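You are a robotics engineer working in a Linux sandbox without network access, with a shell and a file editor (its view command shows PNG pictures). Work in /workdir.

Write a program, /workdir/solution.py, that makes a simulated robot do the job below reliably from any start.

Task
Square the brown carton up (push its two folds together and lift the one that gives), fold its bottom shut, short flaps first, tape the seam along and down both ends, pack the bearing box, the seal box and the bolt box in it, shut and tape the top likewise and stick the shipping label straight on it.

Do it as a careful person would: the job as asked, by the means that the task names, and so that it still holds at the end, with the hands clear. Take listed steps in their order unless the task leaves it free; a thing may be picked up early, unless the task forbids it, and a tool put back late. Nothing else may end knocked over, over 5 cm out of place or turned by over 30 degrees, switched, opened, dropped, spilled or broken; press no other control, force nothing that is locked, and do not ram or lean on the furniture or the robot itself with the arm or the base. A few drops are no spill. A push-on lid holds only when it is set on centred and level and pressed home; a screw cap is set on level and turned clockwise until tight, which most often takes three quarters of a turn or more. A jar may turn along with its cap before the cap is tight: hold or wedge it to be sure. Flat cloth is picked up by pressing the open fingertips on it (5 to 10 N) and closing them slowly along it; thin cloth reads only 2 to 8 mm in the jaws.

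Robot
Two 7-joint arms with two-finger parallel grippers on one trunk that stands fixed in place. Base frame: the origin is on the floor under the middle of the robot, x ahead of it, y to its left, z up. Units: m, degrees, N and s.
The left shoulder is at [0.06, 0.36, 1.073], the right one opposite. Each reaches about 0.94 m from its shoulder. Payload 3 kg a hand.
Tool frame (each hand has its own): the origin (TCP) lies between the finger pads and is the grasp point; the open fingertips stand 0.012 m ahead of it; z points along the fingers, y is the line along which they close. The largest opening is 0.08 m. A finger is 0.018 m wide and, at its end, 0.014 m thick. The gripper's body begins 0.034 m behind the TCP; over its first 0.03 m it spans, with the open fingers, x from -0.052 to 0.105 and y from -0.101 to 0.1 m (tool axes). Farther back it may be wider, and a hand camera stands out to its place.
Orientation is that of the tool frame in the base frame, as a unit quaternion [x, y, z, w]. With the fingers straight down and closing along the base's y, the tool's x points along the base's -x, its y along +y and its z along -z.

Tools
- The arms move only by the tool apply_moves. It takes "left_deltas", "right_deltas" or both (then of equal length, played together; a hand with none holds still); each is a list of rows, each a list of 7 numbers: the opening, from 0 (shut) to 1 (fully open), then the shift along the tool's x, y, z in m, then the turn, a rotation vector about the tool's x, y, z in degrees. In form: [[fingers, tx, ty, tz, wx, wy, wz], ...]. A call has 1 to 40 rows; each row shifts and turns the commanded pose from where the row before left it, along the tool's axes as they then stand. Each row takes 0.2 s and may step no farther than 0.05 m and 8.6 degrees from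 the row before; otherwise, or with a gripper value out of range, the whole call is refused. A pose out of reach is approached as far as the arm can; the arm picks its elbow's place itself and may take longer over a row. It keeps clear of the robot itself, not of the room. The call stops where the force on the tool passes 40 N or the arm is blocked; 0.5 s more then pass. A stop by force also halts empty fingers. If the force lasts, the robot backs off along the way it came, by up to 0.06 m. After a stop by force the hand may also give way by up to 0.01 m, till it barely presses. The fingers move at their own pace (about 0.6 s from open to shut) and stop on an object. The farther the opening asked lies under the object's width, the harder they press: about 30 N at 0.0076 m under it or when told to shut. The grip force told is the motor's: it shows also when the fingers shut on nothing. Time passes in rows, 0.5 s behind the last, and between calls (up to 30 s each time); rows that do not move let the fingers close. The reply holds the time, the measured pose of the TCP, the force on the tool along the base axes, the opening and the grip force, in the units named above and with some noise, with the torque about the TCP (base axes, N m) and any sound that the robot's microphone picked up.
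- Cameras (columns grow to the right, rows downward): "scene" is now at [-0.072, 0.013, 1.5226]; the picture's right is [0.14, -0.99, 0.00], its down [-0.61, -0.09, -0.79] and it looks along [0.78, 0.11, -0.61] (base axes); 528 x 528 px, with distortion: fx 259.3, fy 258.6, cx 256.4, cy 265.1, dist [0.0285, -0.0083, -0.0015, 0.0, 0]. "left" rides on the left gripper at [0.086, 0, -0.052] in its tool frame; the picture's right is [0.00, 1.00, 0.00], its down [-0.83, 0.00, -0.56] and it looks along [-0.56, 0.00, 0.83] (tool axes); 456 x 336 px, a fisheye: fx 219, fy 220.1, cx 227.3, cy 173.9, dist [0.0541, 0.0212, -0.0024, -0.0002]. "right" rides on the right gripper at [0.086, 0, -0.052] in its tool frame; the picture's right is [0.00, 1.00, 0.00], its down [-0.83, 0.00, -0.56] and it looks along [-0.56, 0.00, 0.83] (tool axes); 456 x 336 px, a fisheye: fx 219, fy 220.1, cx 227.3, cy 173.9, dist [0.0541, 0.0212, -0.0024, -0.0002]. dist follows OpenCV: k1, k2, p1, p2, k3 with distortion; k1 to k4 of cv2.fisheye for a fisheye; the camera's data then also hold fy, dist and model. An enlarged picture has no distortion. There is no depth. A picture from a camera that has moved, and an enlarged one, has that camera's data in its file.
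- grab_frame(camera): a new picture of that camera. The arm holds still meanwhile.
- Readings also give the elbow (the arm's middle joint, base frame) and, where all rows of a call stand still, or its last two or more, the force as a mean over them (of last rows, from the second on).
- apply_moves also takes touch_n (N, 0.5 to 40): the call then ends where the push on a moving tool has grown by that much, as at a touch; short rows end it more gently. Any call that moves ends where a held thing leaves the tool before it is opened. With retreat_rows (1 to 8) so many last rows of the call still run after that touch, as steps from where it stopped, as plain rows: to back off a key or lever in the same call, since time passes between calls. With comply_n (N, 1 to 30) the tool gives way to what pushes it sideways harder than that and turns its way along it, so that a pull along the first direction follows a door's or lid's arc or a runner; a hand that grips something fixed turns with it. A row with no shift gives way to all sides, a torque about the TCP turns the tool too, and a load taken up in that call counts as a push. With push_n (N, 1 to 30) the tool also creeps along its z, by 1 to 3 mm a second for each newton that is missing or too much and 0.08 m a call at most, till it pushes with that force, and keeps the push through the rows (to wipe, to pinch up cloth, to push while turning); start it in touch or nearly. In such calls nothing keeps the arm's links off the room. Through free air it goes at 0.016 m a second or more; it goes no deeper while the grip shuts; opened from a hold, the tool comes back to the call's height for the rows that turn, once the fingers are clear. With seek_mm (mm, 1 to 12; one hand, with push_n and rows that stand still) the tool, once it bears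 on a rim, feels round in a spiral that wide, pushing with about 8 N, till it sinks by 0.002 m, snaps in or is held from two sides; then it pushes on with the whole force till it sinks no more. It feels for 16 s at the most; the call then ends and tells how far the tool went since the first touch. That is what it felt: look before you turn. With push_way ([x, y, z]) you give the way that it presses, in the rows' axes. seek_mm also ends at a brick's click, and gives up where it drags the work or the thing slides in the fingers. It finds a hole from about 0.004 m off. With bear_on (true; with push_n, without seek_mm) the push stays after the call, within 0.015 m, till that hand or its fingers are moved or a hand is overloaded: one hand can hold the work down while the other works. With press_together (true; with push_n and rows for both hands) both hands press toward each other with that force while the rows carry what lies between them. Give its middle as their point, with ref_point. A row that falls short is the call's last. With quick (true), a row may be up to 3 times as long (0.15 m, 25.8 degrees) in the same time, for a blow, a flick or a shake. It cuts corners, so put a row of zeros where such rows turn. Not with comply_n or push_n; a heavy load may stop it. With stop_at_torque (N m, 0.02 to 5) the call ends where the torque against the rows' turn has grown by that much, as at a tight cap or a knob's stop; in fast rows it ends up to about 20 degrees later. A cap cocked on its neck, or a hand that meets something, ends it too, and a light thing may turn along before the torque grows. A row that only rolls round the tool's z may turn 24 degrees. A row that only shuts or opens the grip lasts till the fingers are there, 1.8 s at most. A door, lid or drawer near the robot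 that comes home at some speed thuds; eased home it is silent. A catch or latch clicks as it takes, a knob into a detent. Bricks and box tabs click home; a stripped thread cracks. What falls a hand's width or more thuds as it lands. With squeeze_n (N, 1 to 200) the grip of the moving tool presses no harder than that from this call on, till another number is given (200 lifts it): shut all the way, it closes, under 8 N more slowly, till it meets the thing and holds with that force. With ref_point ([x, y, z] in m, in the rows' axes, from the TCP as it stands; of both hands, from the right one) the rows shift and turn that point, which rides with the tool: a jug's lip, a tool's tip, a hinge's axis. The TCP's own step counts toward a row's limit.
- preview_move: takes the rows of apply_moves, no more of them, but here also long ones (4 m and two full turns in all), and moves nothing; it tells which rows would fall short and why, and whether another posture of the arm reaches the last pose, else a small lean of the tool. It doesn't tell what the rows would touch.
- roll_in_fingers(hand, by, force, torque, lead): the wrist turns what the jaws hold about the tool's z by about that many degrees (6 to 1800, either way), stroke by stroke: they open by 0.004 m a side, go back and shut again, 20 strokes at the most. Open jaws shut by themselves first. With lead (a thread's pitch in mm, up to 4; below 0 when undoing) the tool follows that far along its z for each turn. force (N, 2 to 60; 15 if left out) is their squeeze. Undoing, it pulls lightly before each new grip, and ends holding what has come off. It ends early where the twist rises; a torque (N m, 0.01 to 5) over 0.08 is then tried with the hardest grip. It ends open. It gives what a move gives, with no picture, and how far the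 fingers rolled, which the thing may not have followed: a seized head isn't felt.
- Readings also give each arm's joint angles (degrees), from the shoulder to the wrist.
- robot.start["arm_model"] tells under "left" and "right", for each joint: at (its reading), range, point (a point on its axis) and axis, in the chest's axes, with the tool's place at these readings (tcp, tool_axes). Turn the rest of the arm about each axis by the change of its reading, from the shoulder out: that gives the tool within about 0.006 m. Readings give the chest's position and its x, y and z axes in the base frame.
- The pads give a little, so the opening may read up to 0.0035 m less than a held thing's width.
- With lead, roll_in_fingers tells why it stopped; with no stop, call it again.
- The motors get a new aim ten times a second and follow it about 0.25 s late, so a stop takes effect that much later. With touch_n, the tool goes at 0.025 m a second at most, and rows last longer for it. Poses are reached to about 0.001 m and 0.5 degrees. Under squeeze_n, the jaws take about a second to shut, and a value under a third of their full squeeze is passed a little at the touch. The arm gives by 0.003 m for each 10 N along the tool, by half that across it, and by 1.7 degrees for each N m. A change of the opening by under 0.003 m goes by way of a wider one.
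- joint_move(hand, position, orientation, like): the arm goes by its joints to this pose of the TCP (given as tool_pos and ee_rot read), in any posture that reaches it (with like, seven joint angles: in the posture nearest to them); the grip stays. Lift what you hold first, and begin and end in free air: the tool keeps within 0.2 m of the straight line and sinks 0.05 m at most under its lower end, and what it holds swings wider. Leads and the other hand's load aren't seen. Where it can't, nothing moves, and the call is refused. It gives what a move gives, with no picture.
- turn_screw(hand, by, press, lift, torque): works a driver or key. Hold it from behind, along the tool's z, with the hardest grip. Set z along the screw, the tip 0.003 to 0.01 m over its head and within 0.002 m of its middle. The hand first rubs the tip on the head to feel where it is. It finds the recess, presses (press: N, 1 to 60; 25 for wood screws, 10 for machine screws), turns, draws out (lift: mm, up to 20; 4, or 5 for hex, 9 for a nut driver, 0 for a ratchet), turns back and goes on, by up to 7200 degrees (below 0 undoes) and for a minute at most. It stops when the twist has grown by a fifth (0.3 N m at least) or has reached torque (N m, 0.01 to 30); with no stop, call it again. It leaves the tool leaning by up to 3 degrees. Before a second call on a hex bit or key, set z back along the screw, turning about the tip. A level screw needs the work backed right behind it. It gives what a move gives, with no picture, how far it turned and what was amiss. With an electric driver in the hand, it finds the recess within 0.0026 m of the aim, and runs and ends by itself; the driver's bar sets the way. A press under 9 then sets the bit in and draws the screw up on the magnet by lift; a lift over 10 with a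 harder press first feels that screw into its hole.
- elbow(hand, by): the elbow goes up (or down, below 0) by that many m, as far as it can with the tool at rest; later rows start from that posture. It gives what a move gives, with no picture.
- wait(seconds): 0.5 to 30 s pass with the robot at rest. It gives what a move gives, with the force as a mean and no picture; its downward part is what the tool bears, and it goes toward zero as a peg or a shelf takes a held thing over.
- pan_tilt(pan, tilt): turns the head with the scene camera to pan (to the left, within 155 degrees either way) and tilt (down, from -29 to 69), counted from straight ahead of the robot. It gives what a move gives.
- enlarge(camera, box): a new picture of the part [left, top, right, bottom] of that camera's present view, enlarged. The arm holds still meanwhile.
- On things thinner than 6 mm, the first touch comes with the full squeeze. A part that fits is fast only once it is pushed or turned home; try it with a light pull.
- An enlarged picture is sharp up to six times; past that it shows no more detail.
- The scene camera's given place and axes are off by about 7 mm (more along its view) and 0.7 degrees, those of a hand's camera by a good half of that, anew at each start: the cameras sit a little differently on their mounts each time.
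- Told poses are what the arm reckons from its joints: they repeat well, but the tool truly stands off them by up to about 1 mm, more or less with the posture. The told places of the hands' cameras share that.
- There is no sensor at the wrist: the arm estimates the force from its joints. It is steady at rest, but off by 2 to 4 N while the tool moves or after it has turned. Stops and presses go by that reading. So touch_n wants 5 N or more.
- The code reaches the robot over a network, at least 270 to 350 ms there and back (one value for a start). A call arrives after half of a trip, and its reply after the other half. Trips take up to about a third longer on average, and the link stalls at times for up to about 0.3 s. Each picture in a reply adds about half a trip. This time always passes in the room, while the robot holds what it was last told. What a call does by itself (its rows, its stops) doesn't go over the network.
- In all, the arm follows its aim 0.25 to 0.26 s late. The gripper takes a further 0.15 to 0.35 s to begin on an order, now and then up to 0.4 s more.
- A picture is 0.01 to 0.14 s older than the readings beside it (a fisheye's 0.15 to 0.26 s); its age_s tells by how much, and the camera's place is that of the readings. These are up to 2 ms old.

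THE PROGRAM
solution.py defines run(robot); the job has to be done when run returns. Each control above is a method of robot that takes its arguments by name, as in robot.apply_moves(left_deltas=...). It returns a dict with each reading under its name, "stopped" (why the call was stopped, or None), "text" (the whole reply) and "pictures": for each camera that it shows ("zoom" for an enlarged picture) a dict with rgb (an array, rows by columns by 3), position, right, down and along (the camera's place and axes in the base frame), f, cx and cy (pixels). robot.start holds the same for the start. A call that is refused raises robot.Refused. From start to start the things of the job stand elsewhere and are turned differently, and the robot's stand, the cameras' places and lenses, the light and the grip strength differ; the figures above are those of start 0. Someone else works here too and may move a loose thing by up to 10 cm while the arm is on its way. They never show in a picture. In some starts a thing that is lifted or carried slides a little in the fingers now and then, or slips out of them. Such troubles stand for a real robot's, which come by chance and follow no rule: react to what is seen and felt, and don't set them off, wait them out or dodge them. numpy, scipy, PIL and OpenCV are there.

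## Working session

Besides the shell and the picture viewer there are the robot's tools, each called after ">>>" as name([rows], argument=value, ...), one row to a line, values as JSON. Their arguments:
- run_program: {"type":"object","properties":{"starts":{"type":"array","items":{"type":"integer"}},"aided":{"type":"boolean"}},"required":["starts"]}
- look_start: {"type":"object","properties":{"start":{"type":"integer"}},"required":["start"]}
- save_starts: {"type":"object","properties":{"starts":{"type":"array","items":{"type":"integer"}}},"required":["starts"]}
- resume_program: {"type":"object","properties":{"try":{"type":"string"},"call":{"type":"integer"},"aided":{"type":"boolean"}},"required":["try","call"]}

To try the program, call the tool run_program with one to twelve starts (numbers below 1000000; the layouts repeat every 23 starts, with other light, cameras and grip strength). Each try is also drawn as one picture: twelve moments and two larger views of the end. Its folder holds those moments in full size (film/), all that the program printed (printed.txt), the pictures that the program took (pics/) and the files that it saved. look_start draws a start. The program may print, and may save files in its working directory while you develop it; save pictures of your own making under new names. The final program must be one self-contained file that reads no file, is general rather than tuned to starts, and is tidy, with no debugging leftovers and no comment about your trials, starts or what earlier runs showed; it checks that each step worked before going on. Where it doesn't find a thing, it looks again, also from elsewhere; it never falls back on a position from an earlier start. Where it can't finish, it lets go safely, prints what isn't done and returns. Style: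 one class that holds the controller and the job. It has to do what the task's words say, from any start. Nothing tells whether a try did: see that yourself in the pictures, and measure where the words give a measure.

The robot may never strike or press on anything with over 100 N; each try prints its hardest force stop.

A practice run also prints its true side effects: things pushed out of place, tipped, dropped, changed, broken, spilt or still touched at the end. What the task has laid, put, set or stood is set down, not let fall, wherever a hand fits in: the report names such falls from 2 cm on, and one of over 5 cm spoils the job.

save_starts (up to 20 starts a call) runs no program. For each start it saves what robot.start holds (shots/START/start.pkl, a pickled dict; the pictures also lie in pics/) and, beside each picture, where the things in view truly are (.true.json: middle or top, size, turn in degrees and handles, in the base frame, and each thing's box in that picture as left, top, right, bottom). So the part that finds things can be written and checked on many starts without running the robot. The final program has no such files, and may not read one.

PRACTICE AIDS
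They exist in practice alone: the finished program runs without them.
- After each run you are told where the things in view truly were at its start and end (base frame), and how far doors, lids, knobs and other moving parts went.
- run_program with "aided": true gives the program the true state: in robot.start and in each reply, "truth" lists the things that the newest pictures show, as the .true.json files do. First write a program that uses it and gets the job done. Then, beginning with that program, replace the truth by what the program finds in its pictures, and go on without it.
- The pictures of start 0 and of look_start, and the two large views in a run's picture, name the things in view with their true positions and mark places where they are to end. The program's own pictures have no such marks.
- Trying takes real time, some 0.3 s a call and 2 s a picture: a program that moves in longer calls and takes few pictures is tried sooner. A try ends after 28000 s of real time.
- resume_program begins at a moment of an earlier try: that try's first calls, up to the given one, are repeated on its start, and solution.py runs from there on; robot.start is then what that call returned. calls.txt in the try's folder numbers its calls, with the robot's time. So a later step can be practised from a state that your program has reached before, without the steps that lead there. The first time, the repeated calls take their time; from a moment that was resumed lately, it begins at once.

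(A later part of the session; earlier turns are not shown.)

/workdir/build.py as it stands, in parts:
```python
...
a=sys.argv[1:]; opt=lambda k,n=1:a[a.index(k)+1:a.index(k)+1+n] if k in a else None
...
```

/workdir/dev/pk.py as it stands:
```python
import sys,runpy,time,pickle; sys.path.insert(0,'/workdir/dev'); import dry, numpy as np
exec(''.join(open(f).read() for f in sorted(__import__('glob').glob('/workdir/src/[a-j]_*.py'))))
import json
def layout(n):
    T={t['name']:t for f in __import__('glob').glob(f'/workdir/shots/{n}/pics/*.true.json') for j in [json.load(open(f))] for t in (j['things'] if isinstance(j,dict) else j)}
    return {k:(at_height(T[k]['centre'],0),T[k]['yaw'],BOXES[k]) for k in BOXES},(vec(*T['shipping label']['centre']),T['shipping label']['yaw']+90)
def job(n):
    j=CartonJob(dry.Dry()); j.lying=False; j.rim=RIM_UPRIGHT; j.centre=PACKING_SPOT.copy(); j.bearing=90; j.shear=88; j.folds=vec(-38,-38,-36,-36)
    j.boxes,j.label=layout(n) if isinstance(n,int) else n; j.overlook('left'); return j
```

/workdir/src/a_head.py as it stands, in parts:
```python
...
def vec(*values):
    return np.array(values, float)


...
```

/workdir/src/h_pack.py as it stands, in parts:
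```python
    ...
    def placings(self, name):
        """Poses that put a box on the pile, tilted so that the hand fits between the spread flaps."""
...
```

```bash
cd /workdir; cat > /tmp/p4.py <<'E'
exec(open('/workdir/dev/pk.py').read())
j=job(0); name='bearing box'
for sh in (84,86,88,90,92,94,96):
  for folds in ((-38,-38,-36,-36),(-31,-31,-30,-30)):
    j.folds=vec(*folds); j.shear=sh
    print(sh,folds[0],[(round(r*1000,1),round(g[0]*1000),t) for r,g,t,p in j.placings(name)])
E
python3 /tmp/p4.py | grep -v plan | sed 's/np.float64//g'; cat src/f_carton.py src/i_label.py
```

```text
84 -38 [((-0.8), 7, 26), ((-2.6), 0, 26)]
84 -31 [((-2.7), 0, 26)]
86 -38 [((-0.6), 7, 26), ((-2.4), 0, 26)]
86 -31 [((-2.5), 0, 26)]
88 -38 [((-0.5), 7, 26), ((-2.3), 0, 26)]
88 -31 [((-2.4), 0, 26)]
90 -38 [((-0.5), 7, 26), ((-2.3), 0, 26)]
90 -31 [((-2.4), 0, 26)]
92 -38 [((-0.5), 7, 26), ((-2.3), 0, 26)]
92 -31 [((-2.4), 0, 26)]
94 -38 [((-0.6), 7, 26), ((-2.4), 0, 26)]
94 -31 [((-2.5), 0, 26)]
96 -38 [((-0.8), 7, 26), ((-2.6), 0, 26)]
96 -31 [((-2.7), 0, 26)]

    # ------------------------------------------------------------------------ setting the carton up

    def carton_axes(self):
        """The middle of the carton's upper opening, and the directions across and along its seam."""
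        return at_height(self.centre, self.rim), heading(self.bearing), heading(self.bearing + 90)

    def square_up(self):
        """Make the next move toward a square carton."""
        if self.shear > 45:
            self.true_corners()
        elif np.linalg.norm(self.centre - WORK_SPOT) < 0.01 and abs(self.bearing) < 3:
            self.open_carton()
        else:
            self.slide_flat_carton()

    def slide_flat_carton(self):
        """Slide the flat carton to the work spot under the fingertips, clear of the other things."""
        def pressing(share, height):
            centre, bearing = self.centre + (WORK_SPOT - self.centre) * share, self.bearing * (1 - share)
            return [fingertips(at_height(centre + side * 0.085, TABLE + height), leaning(side))
                    for side in (heading(bearing + 90), heading(bearing - 90))]

        self.begin("flat", *pressing(0, 0))
        self.move_both(pressing(0, 0.025), jaws=0.6)
        self.move_both(pressing(0, 0.005), step=0.005)
        self.move_both(*[pressing(share, 0.005) for share in np.linspace(0, 1, 6)], step=0.008)
        self.move_both(pressing(1, 0.02), step=0.01)

    def open_carton(self):
        """Push the two folds together, lift the one that gives, and bend the corners past square."""
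        def pinch(angle, press=None):
            middle = self.centre - heading(self.bearing + 90) * np.interp(angle, [30, 120], [0, 0.026])
            return fold_pinch(middle, self.bearing, angle, press)

        self.begin("flat", *pinch(2, -0.008))
        self.move_both([shifted(pose, Z * 0.02) for pose in pinch(2, -0.008)], jaws=0.6)
        self.move_both(pinch(2, -0.008), pinch(2), step=0.004)
        self.move_both(*[pinch(angle) for angle in (*range(3, 12), *range(12, 133, 3))])
        self.call("wait", seconds=CREASE_TIME)
        self.move_both(*[pinch(angle) for angle in range(129, 86, -3)])
        side = heading(self.bearing + 90)
        self.move_both([shifted(pose, side * away + Z * 0.03) for pose, away in zip(pinch(87), (0.03, -0.03))],
                       step=0.02)
        self.shear = 80.0

    def true_corners(self):
        """Draw the top of the lying carton sideways until its corners are right angles."""
        def on_top(shear, press):
            side = heading(self.bearing + 90)
            aside = WIDTH * (cos(self.shear) / 2 - cos(shear)) - 0.05
            return fingertips(self.centre + side * aside + Z * (TABLE + 2 * BOARD + WIDTH * sin(shear) - press),
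                              leaning(-side))

        self.begin("flat", right=on_top(self.shear, 0))
        self.move(right=on_top(self.shear, -0.015), jaws=0.6)
        self.move(right=[on_top(shear, 0.004) for shear in np.linspace(self.shear, 90.5, 7)], step=0.005)
        self.move(right=on_top(90.5, -0.01), step=0.004)
        self.shear = 90.0

    def tip(self, centre, across, half, pitches, clear, goal):
        """Clamp the carton between the hands, lift it to `clear`, tip it and set it down at `goal`."""
        def set_down():
            self.carried = None
            self.move_both(clamp(goal + Z * 0.01, Y, held, end), step=0.02)
            self.move_both(clamp(goal, Y, held, end), step=0.004)
            self.move_both(clamp(goal, Y, half + 0.018, end), step=0.008)

        (start, end), held = pitches, half - 0.005
        self.move_both(clamp(centre, across, held, start), step=0.008)
        if (self.give("left") - self.give("right")) @ across < 0.004:
            raise RuntimeError("the carton is not between the hands")
        self.carried = ("left", set_down)
        self.move_both(clamp(at_height(centre, clear), across, held, start),
                       *[clamp(at_height(centre + (goal - centre) * k, clear), unit(across + (Y - across) * k), held,
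                               start + (end - start) * k) for k in np.linspace(0, 1, 14)], step=0.02)
        set_down()

    def stand_bottom_up(self):
        """Tip the lying carton onto its top flaps."""
        self.persist("squaring the carton up", self.is_square, self.square_up)
        centre, across = at_height(self.centre, TABLE + BOARD + WIDTH / 2), heading(self.bearing + 90)
        half = LENGTH / 2 + BOARD
        self.begin("tip", *clamp(centre, across, half + 0.02, 35))
        self.move_both(clamp(centre, across, half + 0.02, 35), jaws=1.0)
        self.tip(centre, across, half, (35, -55), 0.90, at_height(WORK_SPOT, RIM_BOTTOM_UP - HEIGHT / 2))
        self.lying = False

    def turn_upright(self):
        """Turn the carton over onto its taped bottom, by two quarter turns about its cross axis."""
        self.find_carton()
        self.slide_between_hands(90, WORK_SPOT)
        half, spot, pitch = WIDTH / 2 + BOARD, at_height(WORK_SPOT, RIM_BOTTOM_UP - HEIGHT / 2), SLIDING_PITCH
        for clear, height in ((0.925, TABLE + BOARD + LENGTH / 2), (0.875, RIM_UPRIGHT - HEIGHT / 2 + 0.001)):
            self.move_both(*[clamp(spot, Y, half + 0.018, angle) for angle in np.linspace(pitch, -56, 12)])
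            self.tip(spot, Y, half, (-56, 34), clear, at_height(spot, height))
            spot, pitch = at_height(spot, height), 34
        self.rim, self.folds = RIM_UPRIGHT, np.zeros(4)

    def turn_to(self, bearing, spot=WORK_SPOT, slack=1):
        """Slide the standing carton round and onto a spot."""
        self.persist("sliding the carton round", lambda: self.stands_at(bearing, spot, slack),
                     lambda: (self.slide_by_flap if self.folds[0] < 75 else self.slide_between_hands)(bearing, spot))

    def slide_by_flap(self, bearing, spot):
        def holding(share, lift):
            angle = self.bearing + (bearing - self.bearing) * share
            edge, normal = flap_axes(-heading(angle), self.folds[0])
            hinge = self.centre + (spot - self.centre) * share - heading(angle) * WIDTH / 2 + Z * (self.rim + lift)
            return hinge + edge * (FLAP - 0.015) + normal * BOARD / 2, leaning(heading(angle - 90), 0, edge)

        grasp = holding(0, 0)
        self.begin("slide", right=grasp)
        self.move(right=[shifted(grasp, -grasp[1][:, 2] * 0.05), grasp], step=0.025, jaws=0.6)
        self.grip("right", 0.0)
        self.move(right=[holding(share, 0.001) for share in np.linspace(0, 1, 16)], step=0.01)
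        self.grip("right", 0.5)

    def slide_between_hands(self, bearing, spot):
        def holding(share, gap):
            height = self.rim - HEIGHT / 2 + min(0.008, 0.032 * share, 0.032 * (1 - share))
            return clamp(at_height(self.centre + (spot - self.centre) * share, height),
                         heading(self.bearing + (bearing - self.bearing) * share), WIDTH / 2 + BOARD + gap, SLIDING_PITCH)

        self.begin("turn", *holding(0, 0.03), height=0.1)
        self.move_both(holding(0, 0.02), jaws=0.8)
        self.move_both(*[holding(share, -0.005) for share in np.linspace(0, 1, 9)], holding(1, 0.018), step=0.008)

    # ------------------------------------------------------------------------ flaps

    def fold_short_flaps(self):
        """Fold both short flaps in at once, so that the pushes cancel, and a little too far."""
        def pushing(fold, gap=0.0):
            radius = np.interp(fold, [60, 110], [0.05, 0.036])
            poses = []
            for side in (along, -along):
                up, outward = flap_axes(side, -40)
                poses.append(on_flap_face(top + side * LENGTH / 2 - Z * SHORT_FLAP_DROP, side, fold, radius,
                                          leaning(outward * sin(25) - across * cos(25), 0, up), gap))
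            return poses

        self.turn_to(0.0)
        top, across, along = self.carton_axes()
        start = min(*self.folds[SHORT], 0)
        self.begin("short", *pushing(start, 0.025))
        self.move_both([shifted(pose, Z * 0.06 + side * 0.03) for pose, side in zip(pushing(start, 0.025), (along, -along))],
                       pushing(start, 0.025), jaws=0.0)
        self.move_both(*[pushing(fold) for fold in np.arange(120, start, -5)[::-1]])
        self.call("wait", seconds=CREASE_TIME)
        self.move_both(*[pushing(fold) for fold in range(110, 29, -10)], pushing(30, 0.02))
        self.folds[SHORT] = 63

    def fold_long_flaps(self):
        """Fold the long flaps over the short ones, and end with the left hand holding both down.

        One hand always pins the carton, or the other would push it over the table.
        """
        def pushing(hand, fold, gap=0.0):
            side, offset = (across, 0.0) if hand == "left" else (-across, -0.045)
            hinge, lean = top + side * WIDTH / 2 + along * offset, np.interp(fold, [-25, 0, 20, 45], [47, 30, 30, 38])
            if fold < 48:
                return on_flap_edge(hinge, side, fold, lean, 0.003 - gap)
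            radius = np.interp(fold, [48, 85], [0.066, 0.045])
            return on_flap_face(hinge, side, fold, radius, leaning(side, lean), gap)

        self.turn_to(TAPING_BEARING)
        top, across, along = self.carton_axes()
        near, far = self.folds[LONG]
        hold = (top + across * 0.047 + Z * 0.011, leaning(across))
        folds = np.linspace(near, 92, 28)
        pushes = [pushing("right", fold, np.interp(fold, [80, 92], [0, -0.005])) for fold in folds]
        self.begin("long", hold, pushing("right", near, 0.013))
        self.folds[LONG] = 52
        self.jaws.update(left=1.0, right=0.6)
        if far < 20:
            self.move(shifted(hold, Z * 0.05), pushing("right", near, 0.013))
            self.move(left=hold, step=0.01)
            self.move([shifted(hold, -Z * np.interp(fold, [0, 30], [0, 0.006])) for fold in folds], pushes, step=0.005)
            self.move(left=shifted(hold, Z * 0.1))
        else:
            self.move(right=pushing("right", near, 0.013))
            self.move(right=pushes, step=0.005)
        self.move(left=[pushing("left", far, 0.03), pushing("left", far, 0.011)])
        self.move(left=[pushing("left", fold) for fold in np.linspace(far, 92, 28)], step=0.005)
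        self.move(left=[pushing("left", fold, 0.02) for fold in (80, 65, 50, 35)], step=0.02)
        both = self.holding_seam()
        self.move(left=[shifted(both, Z * 0.13 + across * 0.06 + along * 0.03), shifted(both, Z * 0.07 + across * 0.02)],
                  jaws=0.45)
        self.move(left=[shifted(both, Z * 0.03 + across * 0.005), both], step=0.006)
        self.move(right=shifted(self.aim["right"], Z * 0.06 - across * 0.05 - along * 0.02), step=0.02)

    def holding_seam(self):
        """The left hand's pose with one finger on each long flap, where the tape comes last."""
        top, _, along = self.carton_axes()
        return fingertips(top + along * 0.08 + Z * (BOARD - 0.006), leaning(along, 20), HALF_FINGER)

    def spread_flaps(self, flaps):
        """Bend a pair of flaps outward, to make room for a hand."""
        def inside(fold, lift=0.0):
            return [fingertips(top + side * reach + flap_axes(side, fold)[0] * 0.055 + Z * lift,
                               leaning(side, 15), HALF_FINGER) for side in (outward, -outward)]

        bearing, spot, reach = (0, WORK_SPOT, LENGTH / 2) if flaps == SHORT else (90, PACKING_SPOT, WIDTH / 2)
        self.turn_to(bearing, spot)
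        top, outward = self.carton_axes()[0], heading(self.bearing + 90 - bearing)
        self.begin("spread", *inside(14))
        self.move_both(inside(14), jaws=0.8)
        self.move_both(*[inside(fold) for fold in np.linspace(14, -80, 16)], step=0.01)
        self.move_both(inside(-50), inside(-20, 0.02), step=0.015)
        self.folds[flaps] = -38

    def raise_long_flaps(self):
        """Push both long flaps back from outside until they stand upright again."""
        def outside(reach):
            return [fingertips(top + side * reach + Z * 0.048, leaning(side, 15), -HALF_FINGER)
                    for side in (across, -across)]

        self.turn_to(90, PACKING_SPOT)
        top, across, _ = self.carton_axes()
        self.begin("spread", *outside(0.145))
        self.move_both(outside(0.145), jaws=0.8)
        self.move_both(outside(0.075), outside(0.11), step=0.01)
        self.folds[LONG] = -15

    # ------------------------------------------------------------------------ label

    def label_at(self, far_end, bearing, slope, bend=45):
        """The pose that holds the label by its first strip, bent up by `bend`, the others rising at `slope`."""
        ahead = heading(bearing)
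        fold = far_end + (Z * sin(slope) - ahead * cos(slope)) * 2 * STRIP
        pinch = fold + (Z * sin(bend) - ahead * cos(bend)) * (STRIP - PINCH_DEPTH)
        label_axes = rotation(Z, bearing) @ rotation(Y, 45)
        hold_point, hold_axes = self.label_hold
        axes = label_axes @ hold_axes.T
        return pinch - axes @ hold_point, axes

    def label_spot(self):
        """Where the label's far end belongs on the carton, and the label's bearing there."""
        top, across, along = self.carton_axes()
        return top + across * LABEL_OFFSET - along * LABEL_LENGTH / 2 + Z * BOARD, self.bearing - 90

    def take_label(self):
        """Lift the label's overhanging end on one finger, pinch it and peel the label off its feeder."""
        self.find_boxes([])
        centre, bearing = self.label
        end, (goal, goal_bearing) = centre + heading(bearing) * LABEL_LENGTH / 2, self.label_spot()
        options = []
        for side in (Y, -Y):
            self.label_hold = (Z * TIP, leaning(side, 0, -X).T)
            before = shifted(self.label_at(end, bearing, 0, 0), -heading(bearing) * 0.04)
            way = [shifted(before, Z * 0.15), before, self.label_at(end, bearing, 0, 0),
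                   self.label_at(end, bearing, 45), self.label_at(at_height(end, self.rim + 0.06), bearing, 45),
                   self.label_at(goal + Z * 0.05, goal_bearing, 50), self.label_at(goal, goal_bearing, 0)]
            options.append((*self.plan("left", way, self.obstacles()), self.label_hold, way))
        posture, _, self.label_hold, way = max(options, key=lambda option: option[1])
        self.swing_to("left", way[0], posture)
        self.move(left=shifted(way[1], Z * 0.08), jaws=0.3)
        self.confirm("label", "left", label_shape(*centre[:2], bearing))
        self.move(left=way[1:3], step=0.012)
        self.move(left=[self.label_at(end, bearing, 0, bend) for bend in (15, 30, 45)], step=0.003)
        self.grip("left", 0.0)
        self.move(left=[self.label_at(end, bearing, slope) for slope in range(5, 46, 5)], step=0.004)
        self.move(left=way[4:6], step=0.015, turn=4)

    def stick_label(self):
        """Lay the label down from its far end, let go of it while the other hand holds it, and press it on."""
        def pressing(distance, height):
            return fingertips(goal - heading(bearing) * distance + Z * height, leaning(heading(bearing - 10), 27),
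                              HALF_FINGER)

        self.turn_to(TAPING_BEARING, slack=3)
        self.stand_aside()
        self.take_label()
        top, across, along = self.carton_axes()
        goal, bearing = self.label_spot()
        self.move(left=self.label_at(goal - across * LABEL_OFFSET + Z * 0.02, bearing, 52), step=0.01)
        self.move(right=(top - along * 0.14 + Z * 0.14, leaning(-along, 5)))
        with contextlib.suppress(RuntimeError):
            self.label_hold = self.label_in_hand()
        self.move(left=self.label_at(goal + Z * 0.008, bearing, 52), step=0.01)
        self.move(left=[self.label_at(goal, bearing, slope) for slope in np.linspace(52, 0, 14)], step=0.003)
        self.move(right=[shifted(pressing(-0.02, 0.12), -Y * 0.05), pressing(0.0, 0.04)], jaws=0.3)
        self.move(right=[pressing(0.025, 0.008), pressing(0.025, -0.004)], step=0.004)
        held = self.aim["left"]
        self.grip("left", 0.08)
        self.move(left=shifted(held, -held[1][:, 2] * 0.025), step=0.003)
        self.move(left=shifted(held, Z * 0.15 - heading(bearing) * 0.1))
        self.park("left")
        for strips in (1.5, 2.3, 2.8):
            self.move(right=[shifted(self.aim["right"], Z * 0.012), pressing(strips * STRIP, 0.008),
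                             pressing(strips * STRIP, -0.004)], step=0.003)
        self.move(right=shifted(self.aim["right"], Z * 0.02), step=0.005)
```

```bash
cd /workdir; cat src/c_vision.py; cat src/k_run.py; cat build.py
```

```text
# ---------------------------------------------------------------------------- shapes of the things

def carton_boards(corners, axis, upper, lower):
    """Each wall with its upper and lower flap, round four inner corners at half height; long walls first."""
    boards = []
    for index, (first, second) in enumerate(((0, 1), (2, 3), (1, 2), (3, 0))):
        span = corners[second] - corners[first]
        length, side = np.linalg.norm(span), unit(span)
        outward = np.cross(side, axis)
        middle, half = corners[first] + span / 2 + outward * BOARD / 2, HEIGHT / 2 - SHORT_FLAP_DROP * (index > 1)
        boards.append((middle, np.column_stack([axis, outward, side]), vec(half, BOARD / 2, (length - SLOT) / 2)))
        for up, folds in ((axis, upper), (-axis, lower)):
            edge, normal = flap_axes(outward, folds[index], up)
            boards.append((middle + up * half + edge * FLAP / 2, np.column_stack([edge, normal, side]),
                           vec(FLAP / 2, BOARD / 2, length / 2 - SLOT)))
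    return boards


def lying_shape(x, y, bearing, shear):
    """The carton on one long wall, opened to `shear`: 0 is flat and 90 is square."""
    side = heading(bearing + 90)
    rise = (Z * sin(shear) - side * cos(shear)) * WIDTH
    left, right = (at_height(vec(x, y, 0) + (side * sign * LENGTH - rise) / 2, TABLE + BOARD) for sign in (1, -1))
    return carton_boards([left, right, right + rise, left + rise], -heading(bearing), [0] * 4, [0] * 4)


def standing_shape(rim, x, y, bearing, shear, *folds):
    """The carton with its upper flaps at their folds; bottom up, it stands on its other flaps."""
    middle, along, across = vec(x, y, rim - HEIGHT / 2), heading(bearing + 90), heading(bearing + 90 - shear)
    corners = [middle + (along * a * LENGTH + across * b * WIDTH) / 2 for a, b in ((1, -1), (-1, -1), (-1, 1), (1, 1))]
    return carton_boards(corners, Z, folds, [0 if rim == RIM_BOTTOM_UP else 90] * 4)


def lying_gun(x, y, bearing, overturned=False):
    """The grasp point and the axes of the tape gun on the bench; overturned, it rests on its butt and its roll."""
    if overturned:
        return vec(x, y, HANDLE_HEIGHT - 0.004), rotation(Z, bearing) @ rotation(Y, -4) @ rotation(X, 180)
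    return vec(x, y, HANDLE_HEIGHT), rotation(Z, bearing)


def gun_shape(point, axes):
    """The blue parts of the tape gun: its handle, then its roll's hub as a star of bars.

    On the overturned gun a plate covers the handle's end and all but a sliver of the hub.
    """
    if axes[2, 2] < -0.5:
        return [(point + axes @ (HANDLE - X * 0.007), axes, HANDLE_SIZE / 2 - X * 0.007),
                (point + axes @ (HUB * (1, 1, -1) + Y * 0.024), axes, vec(0.024, 0.009, 0.001))]
    bar = HUB_RADIUS * vec(0.994, 0.198, 0.03)
    return [(point + axes @ HANDLE, axes, HANDLE_SIZE / 2),
            *[(point + axes @ HUB, axes @ rotation(Z, angle), bar) for angle in np.arange(0, 180, 22.5)]]


def label_shape(x, y, bearing, height=LABEL_HEIGHT):
    return [(vec(x, y, height), rotation(Z, bearing), vec(LABEL_LENGTH / 2, LABEL_WIDTH / 2, 0.0002))]


def hanging_shape(pinch, axes, droop):
    """The label held by its first strip, with the other two hanging down from it by `droop`."""
    fold, hanging = pinch + axes[:, 0] * (STRIP - PINCH_DEPTH), axes @ rotation(Y, droop)
    return [(fold - axes[:, 0] * STRIP / 2, axes, vec(STRIP / 2, LABEL_WIDTH / 2, 0.0002)),
            (fold + hanging[:, 0] * STRIP, hanging, vec(STRIP, LABEL_WIDTH / 2, 0.0002))]


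def feeder_shape(x, y, bearing):
    return [block(vec(x, y, 0) + heading(bearing) * FEEDER_OFFSET, bearing, FEEDER_SIZE)]


# ---------------------------------------------------------------------------- pictures

def optics(picture, lens):
    """The place, the axes and the lens of the camera that took a picture."""
    return {"position": np.array(picture["position"]),
            "axes": np.column_stack([picture["right"], picture["down"], picture["along"]]),
            "focal": vec(picture["f"], picture.get("fy", picture["f"])),
            "centre": vec(picture["cx"], picture["cy"]), "dist": lens}


def remounted(view, mount):
    """A view with its camera shifted (m) and turned (rad) by the errors of its mount."""
    return dict(view, position=view["position"] + view["axes"] @ mount[:3],
                axes=view["axes"] @ Rotation.from_rotvec(mount[3:]).as_matrix())


def hidden_by(solids, views):
    return [dict(view, screens=[*view["screens"], *solids]) for view in views]


def project(view, points):
    """Where points fall in a view's picture."""
    local = (points - view["position"]) @ view["axes"]
    radius = np.hypot(local[..., 0], local[..., 1]) + 1e-9
    angle = np.arctan2(radius, local[..., 2])
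    bent = angle * np.polyval([*view["dist"][::-1], 1], np.minimum(angle, 1.6) ** 2)
    return local[..., :2] * (bent / radius)[..., None] * view["focal"] + view["centre"]


def sample(image, pixels):
    """An image's values at a list or a grid of places between its pixels."""
    values = cv2.remap(image, np.array(pixels, np.float32, ndmin=3), None, cv2.INTER_LINEAR)
    return values.reshape(pixels.shape[:-1] + image.shape[2:])


def bench_grid(height, span=BENCH_SPAN):
    return np.stack(np.meshgrid(np.arange(*BENCH_DEPTH, CELL), np.arange(*span, CELL), height, indexing="ij"), -1)[:, :, 0]


def log_colours(rgb):
    return np.log(cv2.GaussianBlur(rgb, (0, 0), 0.7) + 4)


def on_bench(view, image):
    """The values that an image has where the view shows the bench, or what stands on it."""
    points = bench_grid(TABLE)[20:-25:3, 25:-25:3]
    return sample(image, project(view, points))[in_sight(view, points)]


def bench_grey(view):
    """The bench's colour, which tells the camera's colour cast: the commonest that is not warm like cardboard."""
    shades = on_bench(view, log_colours(view["rgb"]))
    warmth = shades[:, 0] - shades[:, 2]
    return np.median(shades[np.abs(warmth - np.percentile(warmth, 15)) < 0.08], axis=0)


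def colour_layers(view, grey):
    """How much each pixel has of each thing's colour, from 0 to 1."""
    def ramp(values, low, high):
        return np.clip((values - low) / (high - low), 0, 1)

    def without_print(layer):
        return cv2.morphologyEx(layer, cv2.MORPH_CLOSE, np.ones((5, 5)))

    def filled(layer, gap):
        disc = cv2.getStructuringElement(cv2.MORPH_ELLIPSE, (gap, gap))
        return np.float32(binary_fill_holes(cv2.morphologyEx(np.uint8(layer > 0.5), cv2.MORPH_CLOSE, disc)))

    red, green, blue = np.moveaxis(log_colours(view["rgb"]) - grey, 2, 0)
    pale = ramp(np.maximum(np.abs(red - green), np.abs(blue - green)), 0.25, 0.12)
    bench = pale * (np.abs(green - np.percentile([0, *on_bench(view, green)], 60) + 0.03) < 0.3)
    level = cv2.GaussianBlur(bench * green, (0, 0), 25) / (cv2.GaussianBlur(bench, (0, 0), 25) + 1e-4)
    white = ramp(green - level, 0.12, 0.28) * pale
    hues = (ramp(blue - red, 0.25, 0.55), ramp(green - np.maximum(red, blue), 0.15, 0.35),
            ramp(2 * (red - green) - (red - blue), 0.25, 0.55))
    board = ramp(red - blue, 0.22, 0.4)
    return {"carton": board, "not carton": 1 - board,
            "lying carton": filled(board, 11), "standing carton": filled(board, 41),
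            "tape gun": hues[0], "label": without_print(white),
            **{name: without_print(np.maximum(hue, 0.7 * white)) for name, hue in zip(BOXES, hues)}}


def first_hit(origin, points, solids):
    """Where the sight line to each point first meets a solid, as a share of the way to the point."""
    nearest = np.full(points.shape[:-1], np.inf)
    for middle, axes, half in solids:
        start, way = (origin - middle) @ axes, (points - origin) @ axes + 1e-12
        low, high = (-half - start) / way, (half - start) / way
        enter, leave = np.minimum(low, high).max(axis=-1), np.maximum(low, high).min(axis=-1)
        nearest = np.where((enter < leave) & (enter > 0), np.minimum(nearest, enter), nearest)
    return nearest


def in_sight(view, points):
    seen = sample(view["field"], project(view, points)) > 0.99
    seen[seen] = first_hit(view["position"], points[seen], view["screens"]) > 1
    return seen


def edge_marks(solids, spacing):
    """Marks along the edges of solids: each mark's solid, its place in half sizes, and its edge's axis."""
    marks = []
    for index, (_, _, half) in enumerate(solids):
        for axis in range(3):
            count = int(2 * half[axis] / spacing)
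            marks += [(index, (*corner[:axis], (2 * k + 1) / count - 1, *corner[axis:]), axis)
                      for corner in itertools.product((1, -1), repeat=2) for k in range(count)]
    return [np.array(column) for column in zip(*marks)]


def marked_points(solids, owners, places):
    middles, axes, halves = (np.array(column)[owners] for column in zip(*solids))
    return middles + np.einsum("nij,nj->ni", axes, places * halves)


def outline(view, solids, marks):
    """The marks on the solids' outline in a view, their pixels, the outward normals there and the metres a pixel."""
    def covered(rays):
        return np.isfinite(first_hit(view["position"], rays, solids))

    owners, places, directions = marks
    points = marked_points(solids, owners, places)
    along = np.array([axes for _, axes, _ in solids])[owners, :, directions]
    aside = np.cross(along, points - view["position"]) * 0.001
    left, right = covered(points + aside), covered(points - aside)
    aside[left] *= -1
    clear_cut = covered(points - aside * 16) & ~covered(points + aside * 16)
    chosen = np.flatnonzero((left != right) & clear_cut & in_sight(view, points))
    points = points[chosen]
    pixels = project(view, points)
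    tangents = project(view, points + along[chosen] * 0.001) - pixels
    normals = tangents[:, ::-1] * (1, -1) / (np.linalg.norm(tangents, axis=1, keepdims=True) + 1e-9)
    normals *= np.sign((normals * (project(view, points + aside[chosen]) - pixels)).sum(axis=1))[:, None]
    return chosen, pixels, normals, np.linalg.norm(points - view["position"], axis=1) / view["focal"][0]


def find_edges(view, colour, pixels, normals, reach):
    """How far out along each normal a colour ends, in pixels, and whether it ends there at all."""
    offsets = np.arange(-reach - 3, reach + 3.1, 0.5)
    lines = [pixels[:, None] + normals[:, None] * offsets[:, None] + normals[:, None, ::-1] * (slide, -slide)
             for slide in (-1.5, 0, 1.5)]
    share, rgb = (np.mean([sample(view[layer], line) for line in lines], axis=0) for layer in (colour, "rgb"))
    drop, contrast = share[:, :-8] - share[:, 8:], np.linalg.norm(rgb[:, 3:-5] - rgb[:, 5:-3], axis=2)
    offsets = offsets[4:-4]
    best = np.argmax(drop * np.exp(-0.5 * (offsets / reach) ** 2), axis=1)
    contrast *= np.abs(offsets - offsets[best][:, None]) <= 2
    weights = np.maximum(contrast - 0.6 * contrast.max(axis=1, keepdims=True), 0) + 1e-9
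    return weights @ offsets / weights.sum(axis=1), drop[np.arange(len(best)), best] > 0.35


def fit_outline(scene, colour, guess, spread, reaches=(0.016, 0.01, 0.006, 0.004, 0.003, 0.003), spacing=0.008):
    """Lay a shape's outline on the edges of a colour; scene(*values) gives the views and the shape.

    `spread` is how far each value may be off its guess.  Gives the values, and the share of the
    outline that then lies on an edge.
    """
    guess, spread = np.array(guess, float), np.array(spread, float)
    marks, change, agreement = edge_marks(scene(*guess)[1], spacing), np.zeros(len(guess)), 0.0
    for reach in reaches:
        views, solids = scene(*guess + change * spread)
        nudged = [scene(*guess + (change + nudge) * spread) for nudge in np.eye(len(guess)) * 0.01]
        slopes, misses, total = [], [], 0
        for index, view in enumerate(views):
            chosen, pixels, normals, sizes = outline(view, solids, marks)
            if len(chosen):
                offsets, found = find_edges(view, colour, pixels, normals, max(2, round(reach / np.median(sizes))))
                moved = [project(others[index], marked_points(shape, marks[0][chosen], marks[1][chosen])) - pixels
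                         for others, shape in nudged]
                slopes += list(np.einsum("knj,nj,n->nk", moved, normals, sizes)[found] / 0.01)
                misses += list((offsets * sizes)[found])
                total += len(chosen)
        if len(misses) < 10:
            return guess, 0.0
        slopes, misses, step = np.array(slopes), np.array(misses), np.zeros(len(guess))
        for scale in np.geomspace(reach, max(reach / 5, 0.001), 8):
            weighted = slopes.T / (scale ** 2 + (misses - slopes @ step) ** 2)
            step = np.linalg.solve(weighted @ slopes + np.eye(len(guess)), weighted @ misses - change)
        change += step
        agreement = np.sum(np.abs(misses - slopes @ step) < 0.0025) / total
    return guess + change * spread, agreement


def search(views, colour, solids, heights, bearings, span=BENCH_SPAN, farthest=BENCH_DEPTH[1]):
    """The place and bearing at which a colour best fills the solids' footprint at all `heights`, and only that."""
    layers = []
    for view, height in itertools.product(views, heights):
        points = bench_grid(height, span)
        layers.append(np.where(in_sight(view, points), sample(view[colour], project(view, points)), np.nan))
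    corners = np.array([[middle + axes @ (half * (a, b, 0)) for a, b in ((1, 1), (1, -1), (-1, -1), (-1, 1))]
                        for middle, axes, half in solids])
    size, best = int(np.linalg.norm(corners[..., :2], axis=2).max() / CELL) + 5, (-math.inf,)
    plan = np.pad(np.nan_to_num(np.fmin.reduce(layers), nan=0.25).astype(np.float32), size)
    for bearing in bearings:
        inside = np.zeros((2 * size + 1, 2 * size + 1), np.float32)
        for polygon in corners @ rotation(Z, bearing).T:
            cv2.fillConvexPoly(inside, np.round(polygon[:, 1::-1] / CELL + size).astype(np.int32), 1)
        around = cv2.dilate(inside, np.ones((9, 9))) - inside
        scores = cv2.matchTemplate(plan, inside / inside.sum() - around / around.sum() * 0.7, cv2.TM_CCORR)
        row, column = np.unravel_index(scores[:round((farthest - BENCH_DEPTH[0]) / CELL)].argmax(), scores.shape)
        best = max(best, (scores[row, column], BENCH_DEPTH[0] + row * CELL, span[0] + column * CELL, bearing))
    return best[1:]


# ---------------------------------------------------------------------------- making things out in views

def best_fit(fits):
    """The first of some fits that agrees well, else the best of them."""
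    best = (None, -1.0)
    for fit in fits:
        best = max(best, fit, key=lambda pair: pair[1])
        if best[1] > GOOD_FIT:
            break
    return best


def search_lying(views, shear):
    """Roughly the x, y and bearing of the lying carton, if it is opened to `shear`."""
    top = TABLE + BOARD + WIDTH * sin(shear)
    width, heights = (LENGTH, (TABLE, (TABLE + top) / 2, top)) if shear > 45 else (LENGTH + WIDTH, (top,))
    return search(views, "lying carton", [block(0 * X, 0, (HEIGHT + 2 * FLAP, width, 0))], heights, range(-45, 46, 3))


def make_out_lying(views, expected):
    """The lying carton's x, y, bearing and shear."""
    def fit(shear):
        return fit_outline(lambda *values: (views, lying_shape(*values)), "carton", (*search_lying(views, shear), shear),
                           (0.02, 0.02, 5, 10))

    return best_fit(fit(shear) for shear in (expected, 2, 85, 20, 65, 40, 110))


def make_out_standing(views, rim, expected):
    """The standing carton's x, y, bearing, shear and folds; a flap that makes no outline keeps its expected fold."""
    def fit(guess, **options):
        return fit_outline(lambda *values: (views, standing_shape(rim, *values)), "carton", guess,
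                           (0.02, 0.02, 5, 2, 8, 8, 8, 8), **options)

    body = block(0 * X, 0, (WIDTH + BOARD, LENGTH + BOARD, 0))
    place = search(views, "standing carton", [body], np.linspace(TABLE, rim, 4), range(-44, 136, 4))
    values, agreement = fit((*place, 90, *expected))
    for flap in range(4, 8):
        if agreement < GOOD_FIT:
            trials = [fit([*values[:flap], fold, *values[flap + 1:]], reaches=(0.012, 0.004), spacing=0.016)
                      for fold in (-40, -20, 0, 25, 55, 90)]
            better = fit(max(trials, key=lambda trial: trial[1])[0], reaches=(0.006, 0.004, 0.003))
            if better[1] > agreement + 0.04:
                values, agreement = better
    return values, agreement


def shows_tape(view, run, across):
    """Whether the carton is warmer in colour on both sides of a line than it is farther out."""
    red, _, blue = np.moveaxis(log_colours(view["rgb"]), 2, 0)
    lines = np.linspace(*run, 20) + np.outer((-0.007, 0.007, -0.055, -0.045, 0.045, 0.055), across)[:, None]
    warmth = sample(red - blue, project(view, lines))
    return np.mean(warmth[:2] - np.median(warmth[2:], axis=0) > 0.25) > 0.7


def make_out_thing(views, colour, shape, height, bearings, *area):
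    """The x, y and bearing of a small thing whose top is at `height`; shape(x, y, bearing) gives its solids.

    Its lowest edges are left out, as in the shade they look like the bench.
    """
    place = search(views, colour, shape(0, 0, 0), [height], bearings, *area)
    views = hidden_by([block(WORK_SPOT, 0, (2, 2, 0.014))], views)
    return fit_outline(lambda *values: (views, shape(*values)), colour, place, (0.01, 0.01, 8),
                       reaches=(0.008, 0.005, 0.004, 0.003), spacing=0.004)


def make_out_gun(views):
    """The tape gun's x, y and bearing, and whether it is overturned; a view that hides its hub tells nothing."""
    def fit(overturned):
        def shape(*place):
            return gun_shape(*lying_gun(*place, overturned))

        place, agreement = make_out_thing(views, "tape gun", shape, HANDLE_HEIGHT + 0.016, range(-130, 230, 5),
                                          (BENCH_SPAN[0], 0.05))
        return (*place, overturned), agreement * in_sight(views[0], shape(*place)[1][0][None]).item()

    return max(map(fit, (False, True)), key=lambda pair: pair[1])


def make_out_label(views):
    return make_out_thing(views, "label", label_shape, LABEL_HEIGHT, range(-75, 76, 5), (0.1, BENCH_SPAN[1]), 0.94)


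def make_out_box(views, name):
    size = BOXES[name]
    return make_out_thing(views, name, lambda x, y, bearing: [block(vec(x, y, 0), bearing, size)], TABLE + size[2],
                          range(0, 180, 6), (-0.15, BENCH_SPAN[1]))


def run(robot):
    CartonJob(robot).run()
#!/usr/bin/env python3
"""build.py [--from TRY STEP] [--to STEP] [--exp file] [--dev file] [--final] [--nosave] [--quiet]: puts src/ together as solution.py"""
import sys, glob, base64, re, py_compile
a=sys.argv[1:]; opt=lambda k,n=1:a[a.index(k)+1:a.index(k)+1+n] if k in a else None
src=''.join(open(f).read() for f in sorted(glob.glob('/workdir/src/[a-j]_*.py')))
if '--final' in a: src+=open('/workdir/src/k_run.py').read()
else:
    state,first='',0
    if opt('--from',2):
        t,first=opt('--from',2); d=glob.glob(f'/workdir/runs/{t}*' if '_' in t else f'/workdir/runs/{int(t):03d}_*')[0]; f=glob.glob(f'{d}/state_{first}_*.pkl')[0]
        state=base64.b64encode(open(f,'rb').read()).decode(); tt=float(f.split('_')[-1][:-4])
        calls=[l.split() for l in open(d+'/calls.txt') if re.match(r'\s*\d+ ',l)]
        n=min(calls,key=lambda c:abs(float(c[1])-tt)); print('resume',d.split('/')[-1],'call',n)
    if opt('--first'): first=opt('--first')[0]
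    src+=open('/workdir/src/'+(opt('--dev') or ['z_dev.py'])[0]).read()
    src+=f"STATE={state!r}\nFIRST,LAST={first},{(opt('--to') or [99])[0]}\nSAVE={'--nosave' not in a}\nVERBOSE={'--quiet' not in a}\n"
    if opt('--exp'): src+=open(opt('--exp')[0]).read()
open('/workdir/solution.py','w').write(src); py_compile.compile('/workdir/solution.py',doraise=True)
```

```bash
cd /workdir; ./build.py --final; awk 'length>120{print FILENAME":"FNR": "length}' src/[a-k]_*.py; python3 -m pyflakes solution.py 2>&1 | head; python3 - <<'E'
import re,ast,collections
s=open('/workdir/solution.py').read(); c=collections.Counter(re.findall(r'\w+',s))
t=ast.parse(s)
names=[n.id for x in t.body if isinstance(x,ast.Assign) for n in ast.walk(x.targets[0]) if isinstance(n,ast.Name)]+[n.name for n in ast.walk(t) if isinstance(n,ast.FunctionDef)]+[a.asname or a.name for x in t.body if isinstance(x,(ast.Import,ast.ImportFrom)) for a in x.names]
print([n for n in names if c[n]<2]); print(len(s.splitlines()))
E
cat src/z_dev.py | cut -c1-220 | head -135
```

```text
src/a_head.py:235: 121
src/c_vision.py:107: 123
src/c_vision.py:296: 121
src/d_ctrl.py:103: 123
src/f_carton.py:123: 122
src/f_carton.py:146: 125
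src/f_carton.py:187: 121
src/g_tape.py:96: 123
src/g_tape.py:176: 122
src/g_tape.py:177: 121
src/h_pack.py:67: 124
python3.13: No module named pyflakes
['__init__']
1737


# ============================================================================ development only
import pickle, base64, time, os, sys
np.set_printoptions(precision=4, suppress=True, linewidth=170)
_LOG = []
def log(*a):
    _LOG.append(' '.join(str(x) for x in a))
    with open('log.txt', 'a') as f: f.write(_LOG[-1] + '\n')
SKIP = ('robot', 'state', 'models', 'dry', 'before', 'truth', 'fresh', 'views', 'last', 'carried', 'nset')
class Dev(CartonJob):
    def __init__(s, robot):
        super().__init__(robot); s.dry = hasattr(type(robot), 'report'); s.truth = {}; s.fresh = {}; s.npic = 0; s.take(robot.start)
    def take(s, r):
        tr = r.get('truth')
        if tr:
            for t in (tr['things'] if isinstance(tr, dict) else tr): s.truth[t['name']] = t; s.fresh[t['name']] = t
    def call(s, control, **kw):
        r = super().call(control, **kw); s.take(r)
        extra = [l for l in r['text'].split('\n') if l and not l.startswith(('t:', 'left_', 'right_', 'chest', 'head ', 'stops so far', 'left joints', 'right joints'))]
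        if control in ('apply_moves', 'joint_move', 'elbow') and extra: log('      TEXT', extra)
        return r
    def where(s):
        import sys
        f = sys._getframe(2)
        while f.f_code.co_name in ('move', 'where2', 'move_both', 'begin', 'swing_to', 'grip', 'roll_tape'): f = f.f_back
        return f'{f.f_code.co_name[:14]}:{f.f_lineno}'
    def where2(s): return s.where()
    def line(s, hands):
        tag = s.where()
        if s.dry:
            t = s.robot.st; hh = clearance(*[hand_blocks(s.aim[h], s.jaws[h] * SPAN) for h in HANDS]); bad = min(t['lm'], t['rm']) < 20 or t['gap'] < .015 or min(t['lq4'], t['rq4']) < 48 or t['err'] > .001 or t['ely'] > 
            o = s.robot.report(f'{tag:20s}'); return log(o, f'hh {hh*1000:.0f}') if bad or os.environ.get("ALL") else None
        L = s.state
        log(f'  {tag:20s} t{L["t"]:.0f}', *[f"| {h[0]} {np.round(np.array(L[h+'_tool_pos'])*1000).astype(int)} e{np.round(s.give(h)*1000,1)} F{np.round(L[h+'_force']).astype(int)} o{L[h+'_opening']*1000:.0f}" for h in ha
    def flaps(s):
        g = lambda n: s.truth.get('brown carton ' + n, {}).get('now')
        k = 'bottom' if s.rim > 0.9 else 'top'
        return f"w{g('left wall')} {[g(f'{w} {k} flap') for w in ('front', 'back', 'left', 'right')]}".replace(' ', '')
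    def move(s, left=None, right=None, **kw):
        s.before = dict(s.aim)
        if left and right or (left or right) and not s.parked:
            ways = {h: [s.aim[h]] + (w if isinstance(w, list) else [w]) if w else None for h, w in zip(HANDS, (left, right))}
            n = max(len(w) for w in ways.values() if w); ways = {h: w or [s.aim[h]] * n for h, w in ways.items()}
            hh = min(clearance(hand_blocks(a, s.jaws['left'] * SPAN), hand_blocks(b, s.jaws['right'] * SPAN)) for i in range(n - 1) for a, b in zip(*[interpolate(ways[h][i], ways[h][i + 1], 4) for h in HANDS])) if s.dry 
            if hh < 0.025: log(f'      HANDS {s.where2()} {hh*1000:.0f}')
        try: super().move(left, right, **kw)
        finally: s.line([h for h, w in zip(HANDS, (left, right)) if w])
    def grip(s, hand, jaws, *a):
        o = super().grip(hand, jaws, *a); s.line([hand]); return o
    def swing_to(s, hand, pose, posture):
        super().swing_to(hand, pose, posture)
        if s.dry: s.robot.reset()
        elif s.where()[:4] != 'park': log(f'  {s.where():20s} jm {hand}', np.round(s.state[hand + '_joint angles']).astype(int))
    def plan(s, hand, way, *a, **k):
        t = time.time(); q, m = super().plan(hand, way, *a, **k); len(way) > 1 and log('    plan', hand, None if q is None else np.round(q).astype(int), f'margin {m:.0f} cpu {time.time()-t:.1f}'); return q, m
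    def T(s, name): return s.truth.get(name, {})
    def view(s, camera, *a):
        v = super().view(camera, *a); s.last = getattr(s, 'last', [])[-7:] + [dict({k: v[k] for k in ('position', 'axes', 'focal', 'centre', 'dist', 'screens')}, rgb=v['rgb'].astype(np.uint8), camera=camera, grey=s.greys
    def keep(s, tag, n, **more):
        if SAVE: pickle.dump(dict(views=s.last[-n:], truth=dict(s.truth), state={k: v for k, v in s.state.items() if k not in ('pictures', 'truth')}, job={k: getattr(s, k) for k in ('centre', 'bearing', 'rim', 'shear', '
        s.npic += 1; return s.npic - 1
    def true_values(s, name):
        T = s.truth; yaw = lambda a: math.degrees(math.atan2(a[1], a[0]))
        if not T or name == 'held label': return None
        if name == 'carton':
            H = [(w, e, vec(*t['pivot']), vec(*t['axis'])) for w in ('front', 'back') for e in ('top', 'bottom') for t in [s.fresh.get(f'brown carton {w} {e} flap')] if t]
            if not H: return None
            sh = s.T('brown carton left wall').get('now', np.nan)
            if s.lying:
                b = np.mean([wrap(yaw(a) - 90, 180) for *_, a in H]); c = np.mean([p + heading(b) * (.0505 if e == 'bottom' else -.0505) + heading(b + 90) * WIDTH * cos(sh) * (.5 if w == 'back' else -.5) for w, e, p, a i
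            b = np.mean([wrap(yaw(a) - 135, 180) + 45 for *_, a in H]); d = heading(b) * (WIDTH + BOARD) / 2; out = []
            for w, e, p, a in H: g = np.sign(d @ (s.seen - p)); out.append(p + d * g); flip = (g > 0) != (w == 'front')
            c = np.mean(out, 0); f = [s.T(f'brown carton {w} {"bottom" if s.rim > .9 else "top"} flap').get('now', np.nan) for w in ('front', 'back', 'left', 'right')]
            if flip: f[:2] = f[1], f[0]
            return vec(c[0], c[1], b, 90, *f)
        t = s.T({'tape gun': 'blue tape gun', 'label': 'shipping label'}.get(name, name))
        if not t: return None
        if name == 'tape gun': return vec(*(vec(*t['handles'][0]) + heading(t['yaw']) * .06)[:2], t['yaw'])
        return vec(*t['centre'][:2], t['yaw'] + 90 * (name == 'label'))
    def find(s, name, hands, make_out):
        def spy(views):
            t0 = time.process_time(); v, a = make_out(views); s.seen = vec(v[0], v[1], 0); t = s.true_values(name); v = np.array(v, float); k = vec(1e3, 1e3, 1, *[1] * (len(v) - 3)); e = None
            if t is not None:
                e = (v[:len(t)] - t) * k[:len(t)]
                if name in BOXES: e[2] = wrap(e[2], 90)
            bad = a < .72 or e is not None and (np.abs(e[:3]).max() > 4.5 or len(e) > 4 and np.nanmax(np.abs(e[4:]) * (np.abs(t[4:]) < 50)) > 8)
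            log(f'    SEE{"!" if bad else ""} {s.keep(name, len(views), values=v)} {name} {np.round(v * k).astype(int)} a{a:.2f} err', None if e is None else np.round(e), f'cpu {time.process_time() - t0:.1f}'); s.fresh =
            return v, a
        s.fresh = {}; return super().find(name, hands, spy)
    def confirm(s, name, camera, solids):
        n = len(FITS)
        try: super().confirm(name, camera, solids)
        finally:
            if len(FITS) > n: v, a = FITS[-1]; log(f'    CONF{"!" if a < .6 or np.linalg.norm(v) > .005 else ""} {s.keep("conf" + name, 1, solids=solids)} {name} {np.round(v * 1e3)} a{a:.2f}')
    def calibrate(s):
        try: super().calibrate()
        finally: log(f'    CAL a{FITS[-1][1]:.2f}', *[np.round(m * vec(1e3, 1e3, 1e3, 57.3, 57.3, 57.3), 1) for m in s.mounts.values()])
    def gun_in_hand(s):
        try: return super().gun_in_hand()
        finally:
            v, a = FITS[-1]; g = s.T('blue tape gun'); p, R = s.measured('right')
            log(f'    HANDLE {s.keep("held", 1, values=v)}', np.round(v * vec(1e3, 1e3, 1), 1), f'a{a:.2f}', *([np.round(R.T @ (q - p) * 1e3, 1) for q in (g['handles'][0], g['centre'])] if g else []))
    def gun_true(s):
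        g = s.T('blue tape gun'); p, R = s.measured('right'); return [np.round(R.T @ (q - p) * 1e3).astype(int) for q in (g['handles'][0], g['centre'])] if g else []
    def is_labelled(s):
        r = super().is_labelled(); L = s.T('shipping label'); log('    LABEL', r, FITS[-1], L.get('centre'), L.get('yaw'), L.get('tilt'), s.label_spot()); return r
    def roll_tape(s, *st):
        h = super().roll_tape(*st); h and log('    HEARD', len(h), set(h), *s.gun_true()); return h
    def withdraw(s, hands):
        log('SETBACK', repr(sys.exc_info()[1]), {h: np.round(s.state[h + '_joint angles']).astype(int).tolist() for h in HANDS}); s.nset += 1
        if s.nset > MAXSET or s.dry: raise KeyboardInterrupt
        super().withdraw(hands)
_st = shows_tape
def shows_tape(view, run, across):
    red, _, blue = np.moveaxis(log_colours(view["rgb"]), 2, 0); w = sample(red - blue, project(view, np.linspace(*run, 20) + np.outer((-0.007, 0.007, -0.055, -0.045, 0.045, 0.055), across)[:, None])); d = w[:2] - np.medi
    r = _st(view, run, across); log(f'    TAPE{"" if r and np.percentile(d, 30) > .4 else "!"} {r}', np.round(np.percentile(d, [10, 30, 50]), 2)); return r
FITS = []; _fit = fit_outline
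def fit_outline(*a, **k): FITS.append(_fit(*a, **k)); return FITS[-1]
def run(robot):
    job = Dev(robot); job.nset = 0
    if STATE: job.__dict__.update({k: v for k, v in pickle.loads(base64.b64decode(STATE)).items() if k not in SKIP})
    job.sighted = False; save = lambda i: pickle.dump({k: v for k, v in job.__dict__.items() if k not in SKIP}, open(f'state_{i}_{job.state["t"]}.pkl', 'wb'))
    for i, step in enumerate(job.steps()):
        if i < FIRST or i > LAST: continue
        log(f'== {i} {step[0]} t={job.state["t"]}'); save(i)
        try: EXPERIMENT[i](job) if i in EXPERIMENT else job.persist(*step)
        except (RuntimeError, KeyboardInterrupt) as e: log('FAILED', repr(e)); return
    log(f'== {min(i, LAST) + 1} end t={job.state["t"]}'); save(min(i, LAST) + 1)
EXPERIMENT = {}; MAXSET = 12
```

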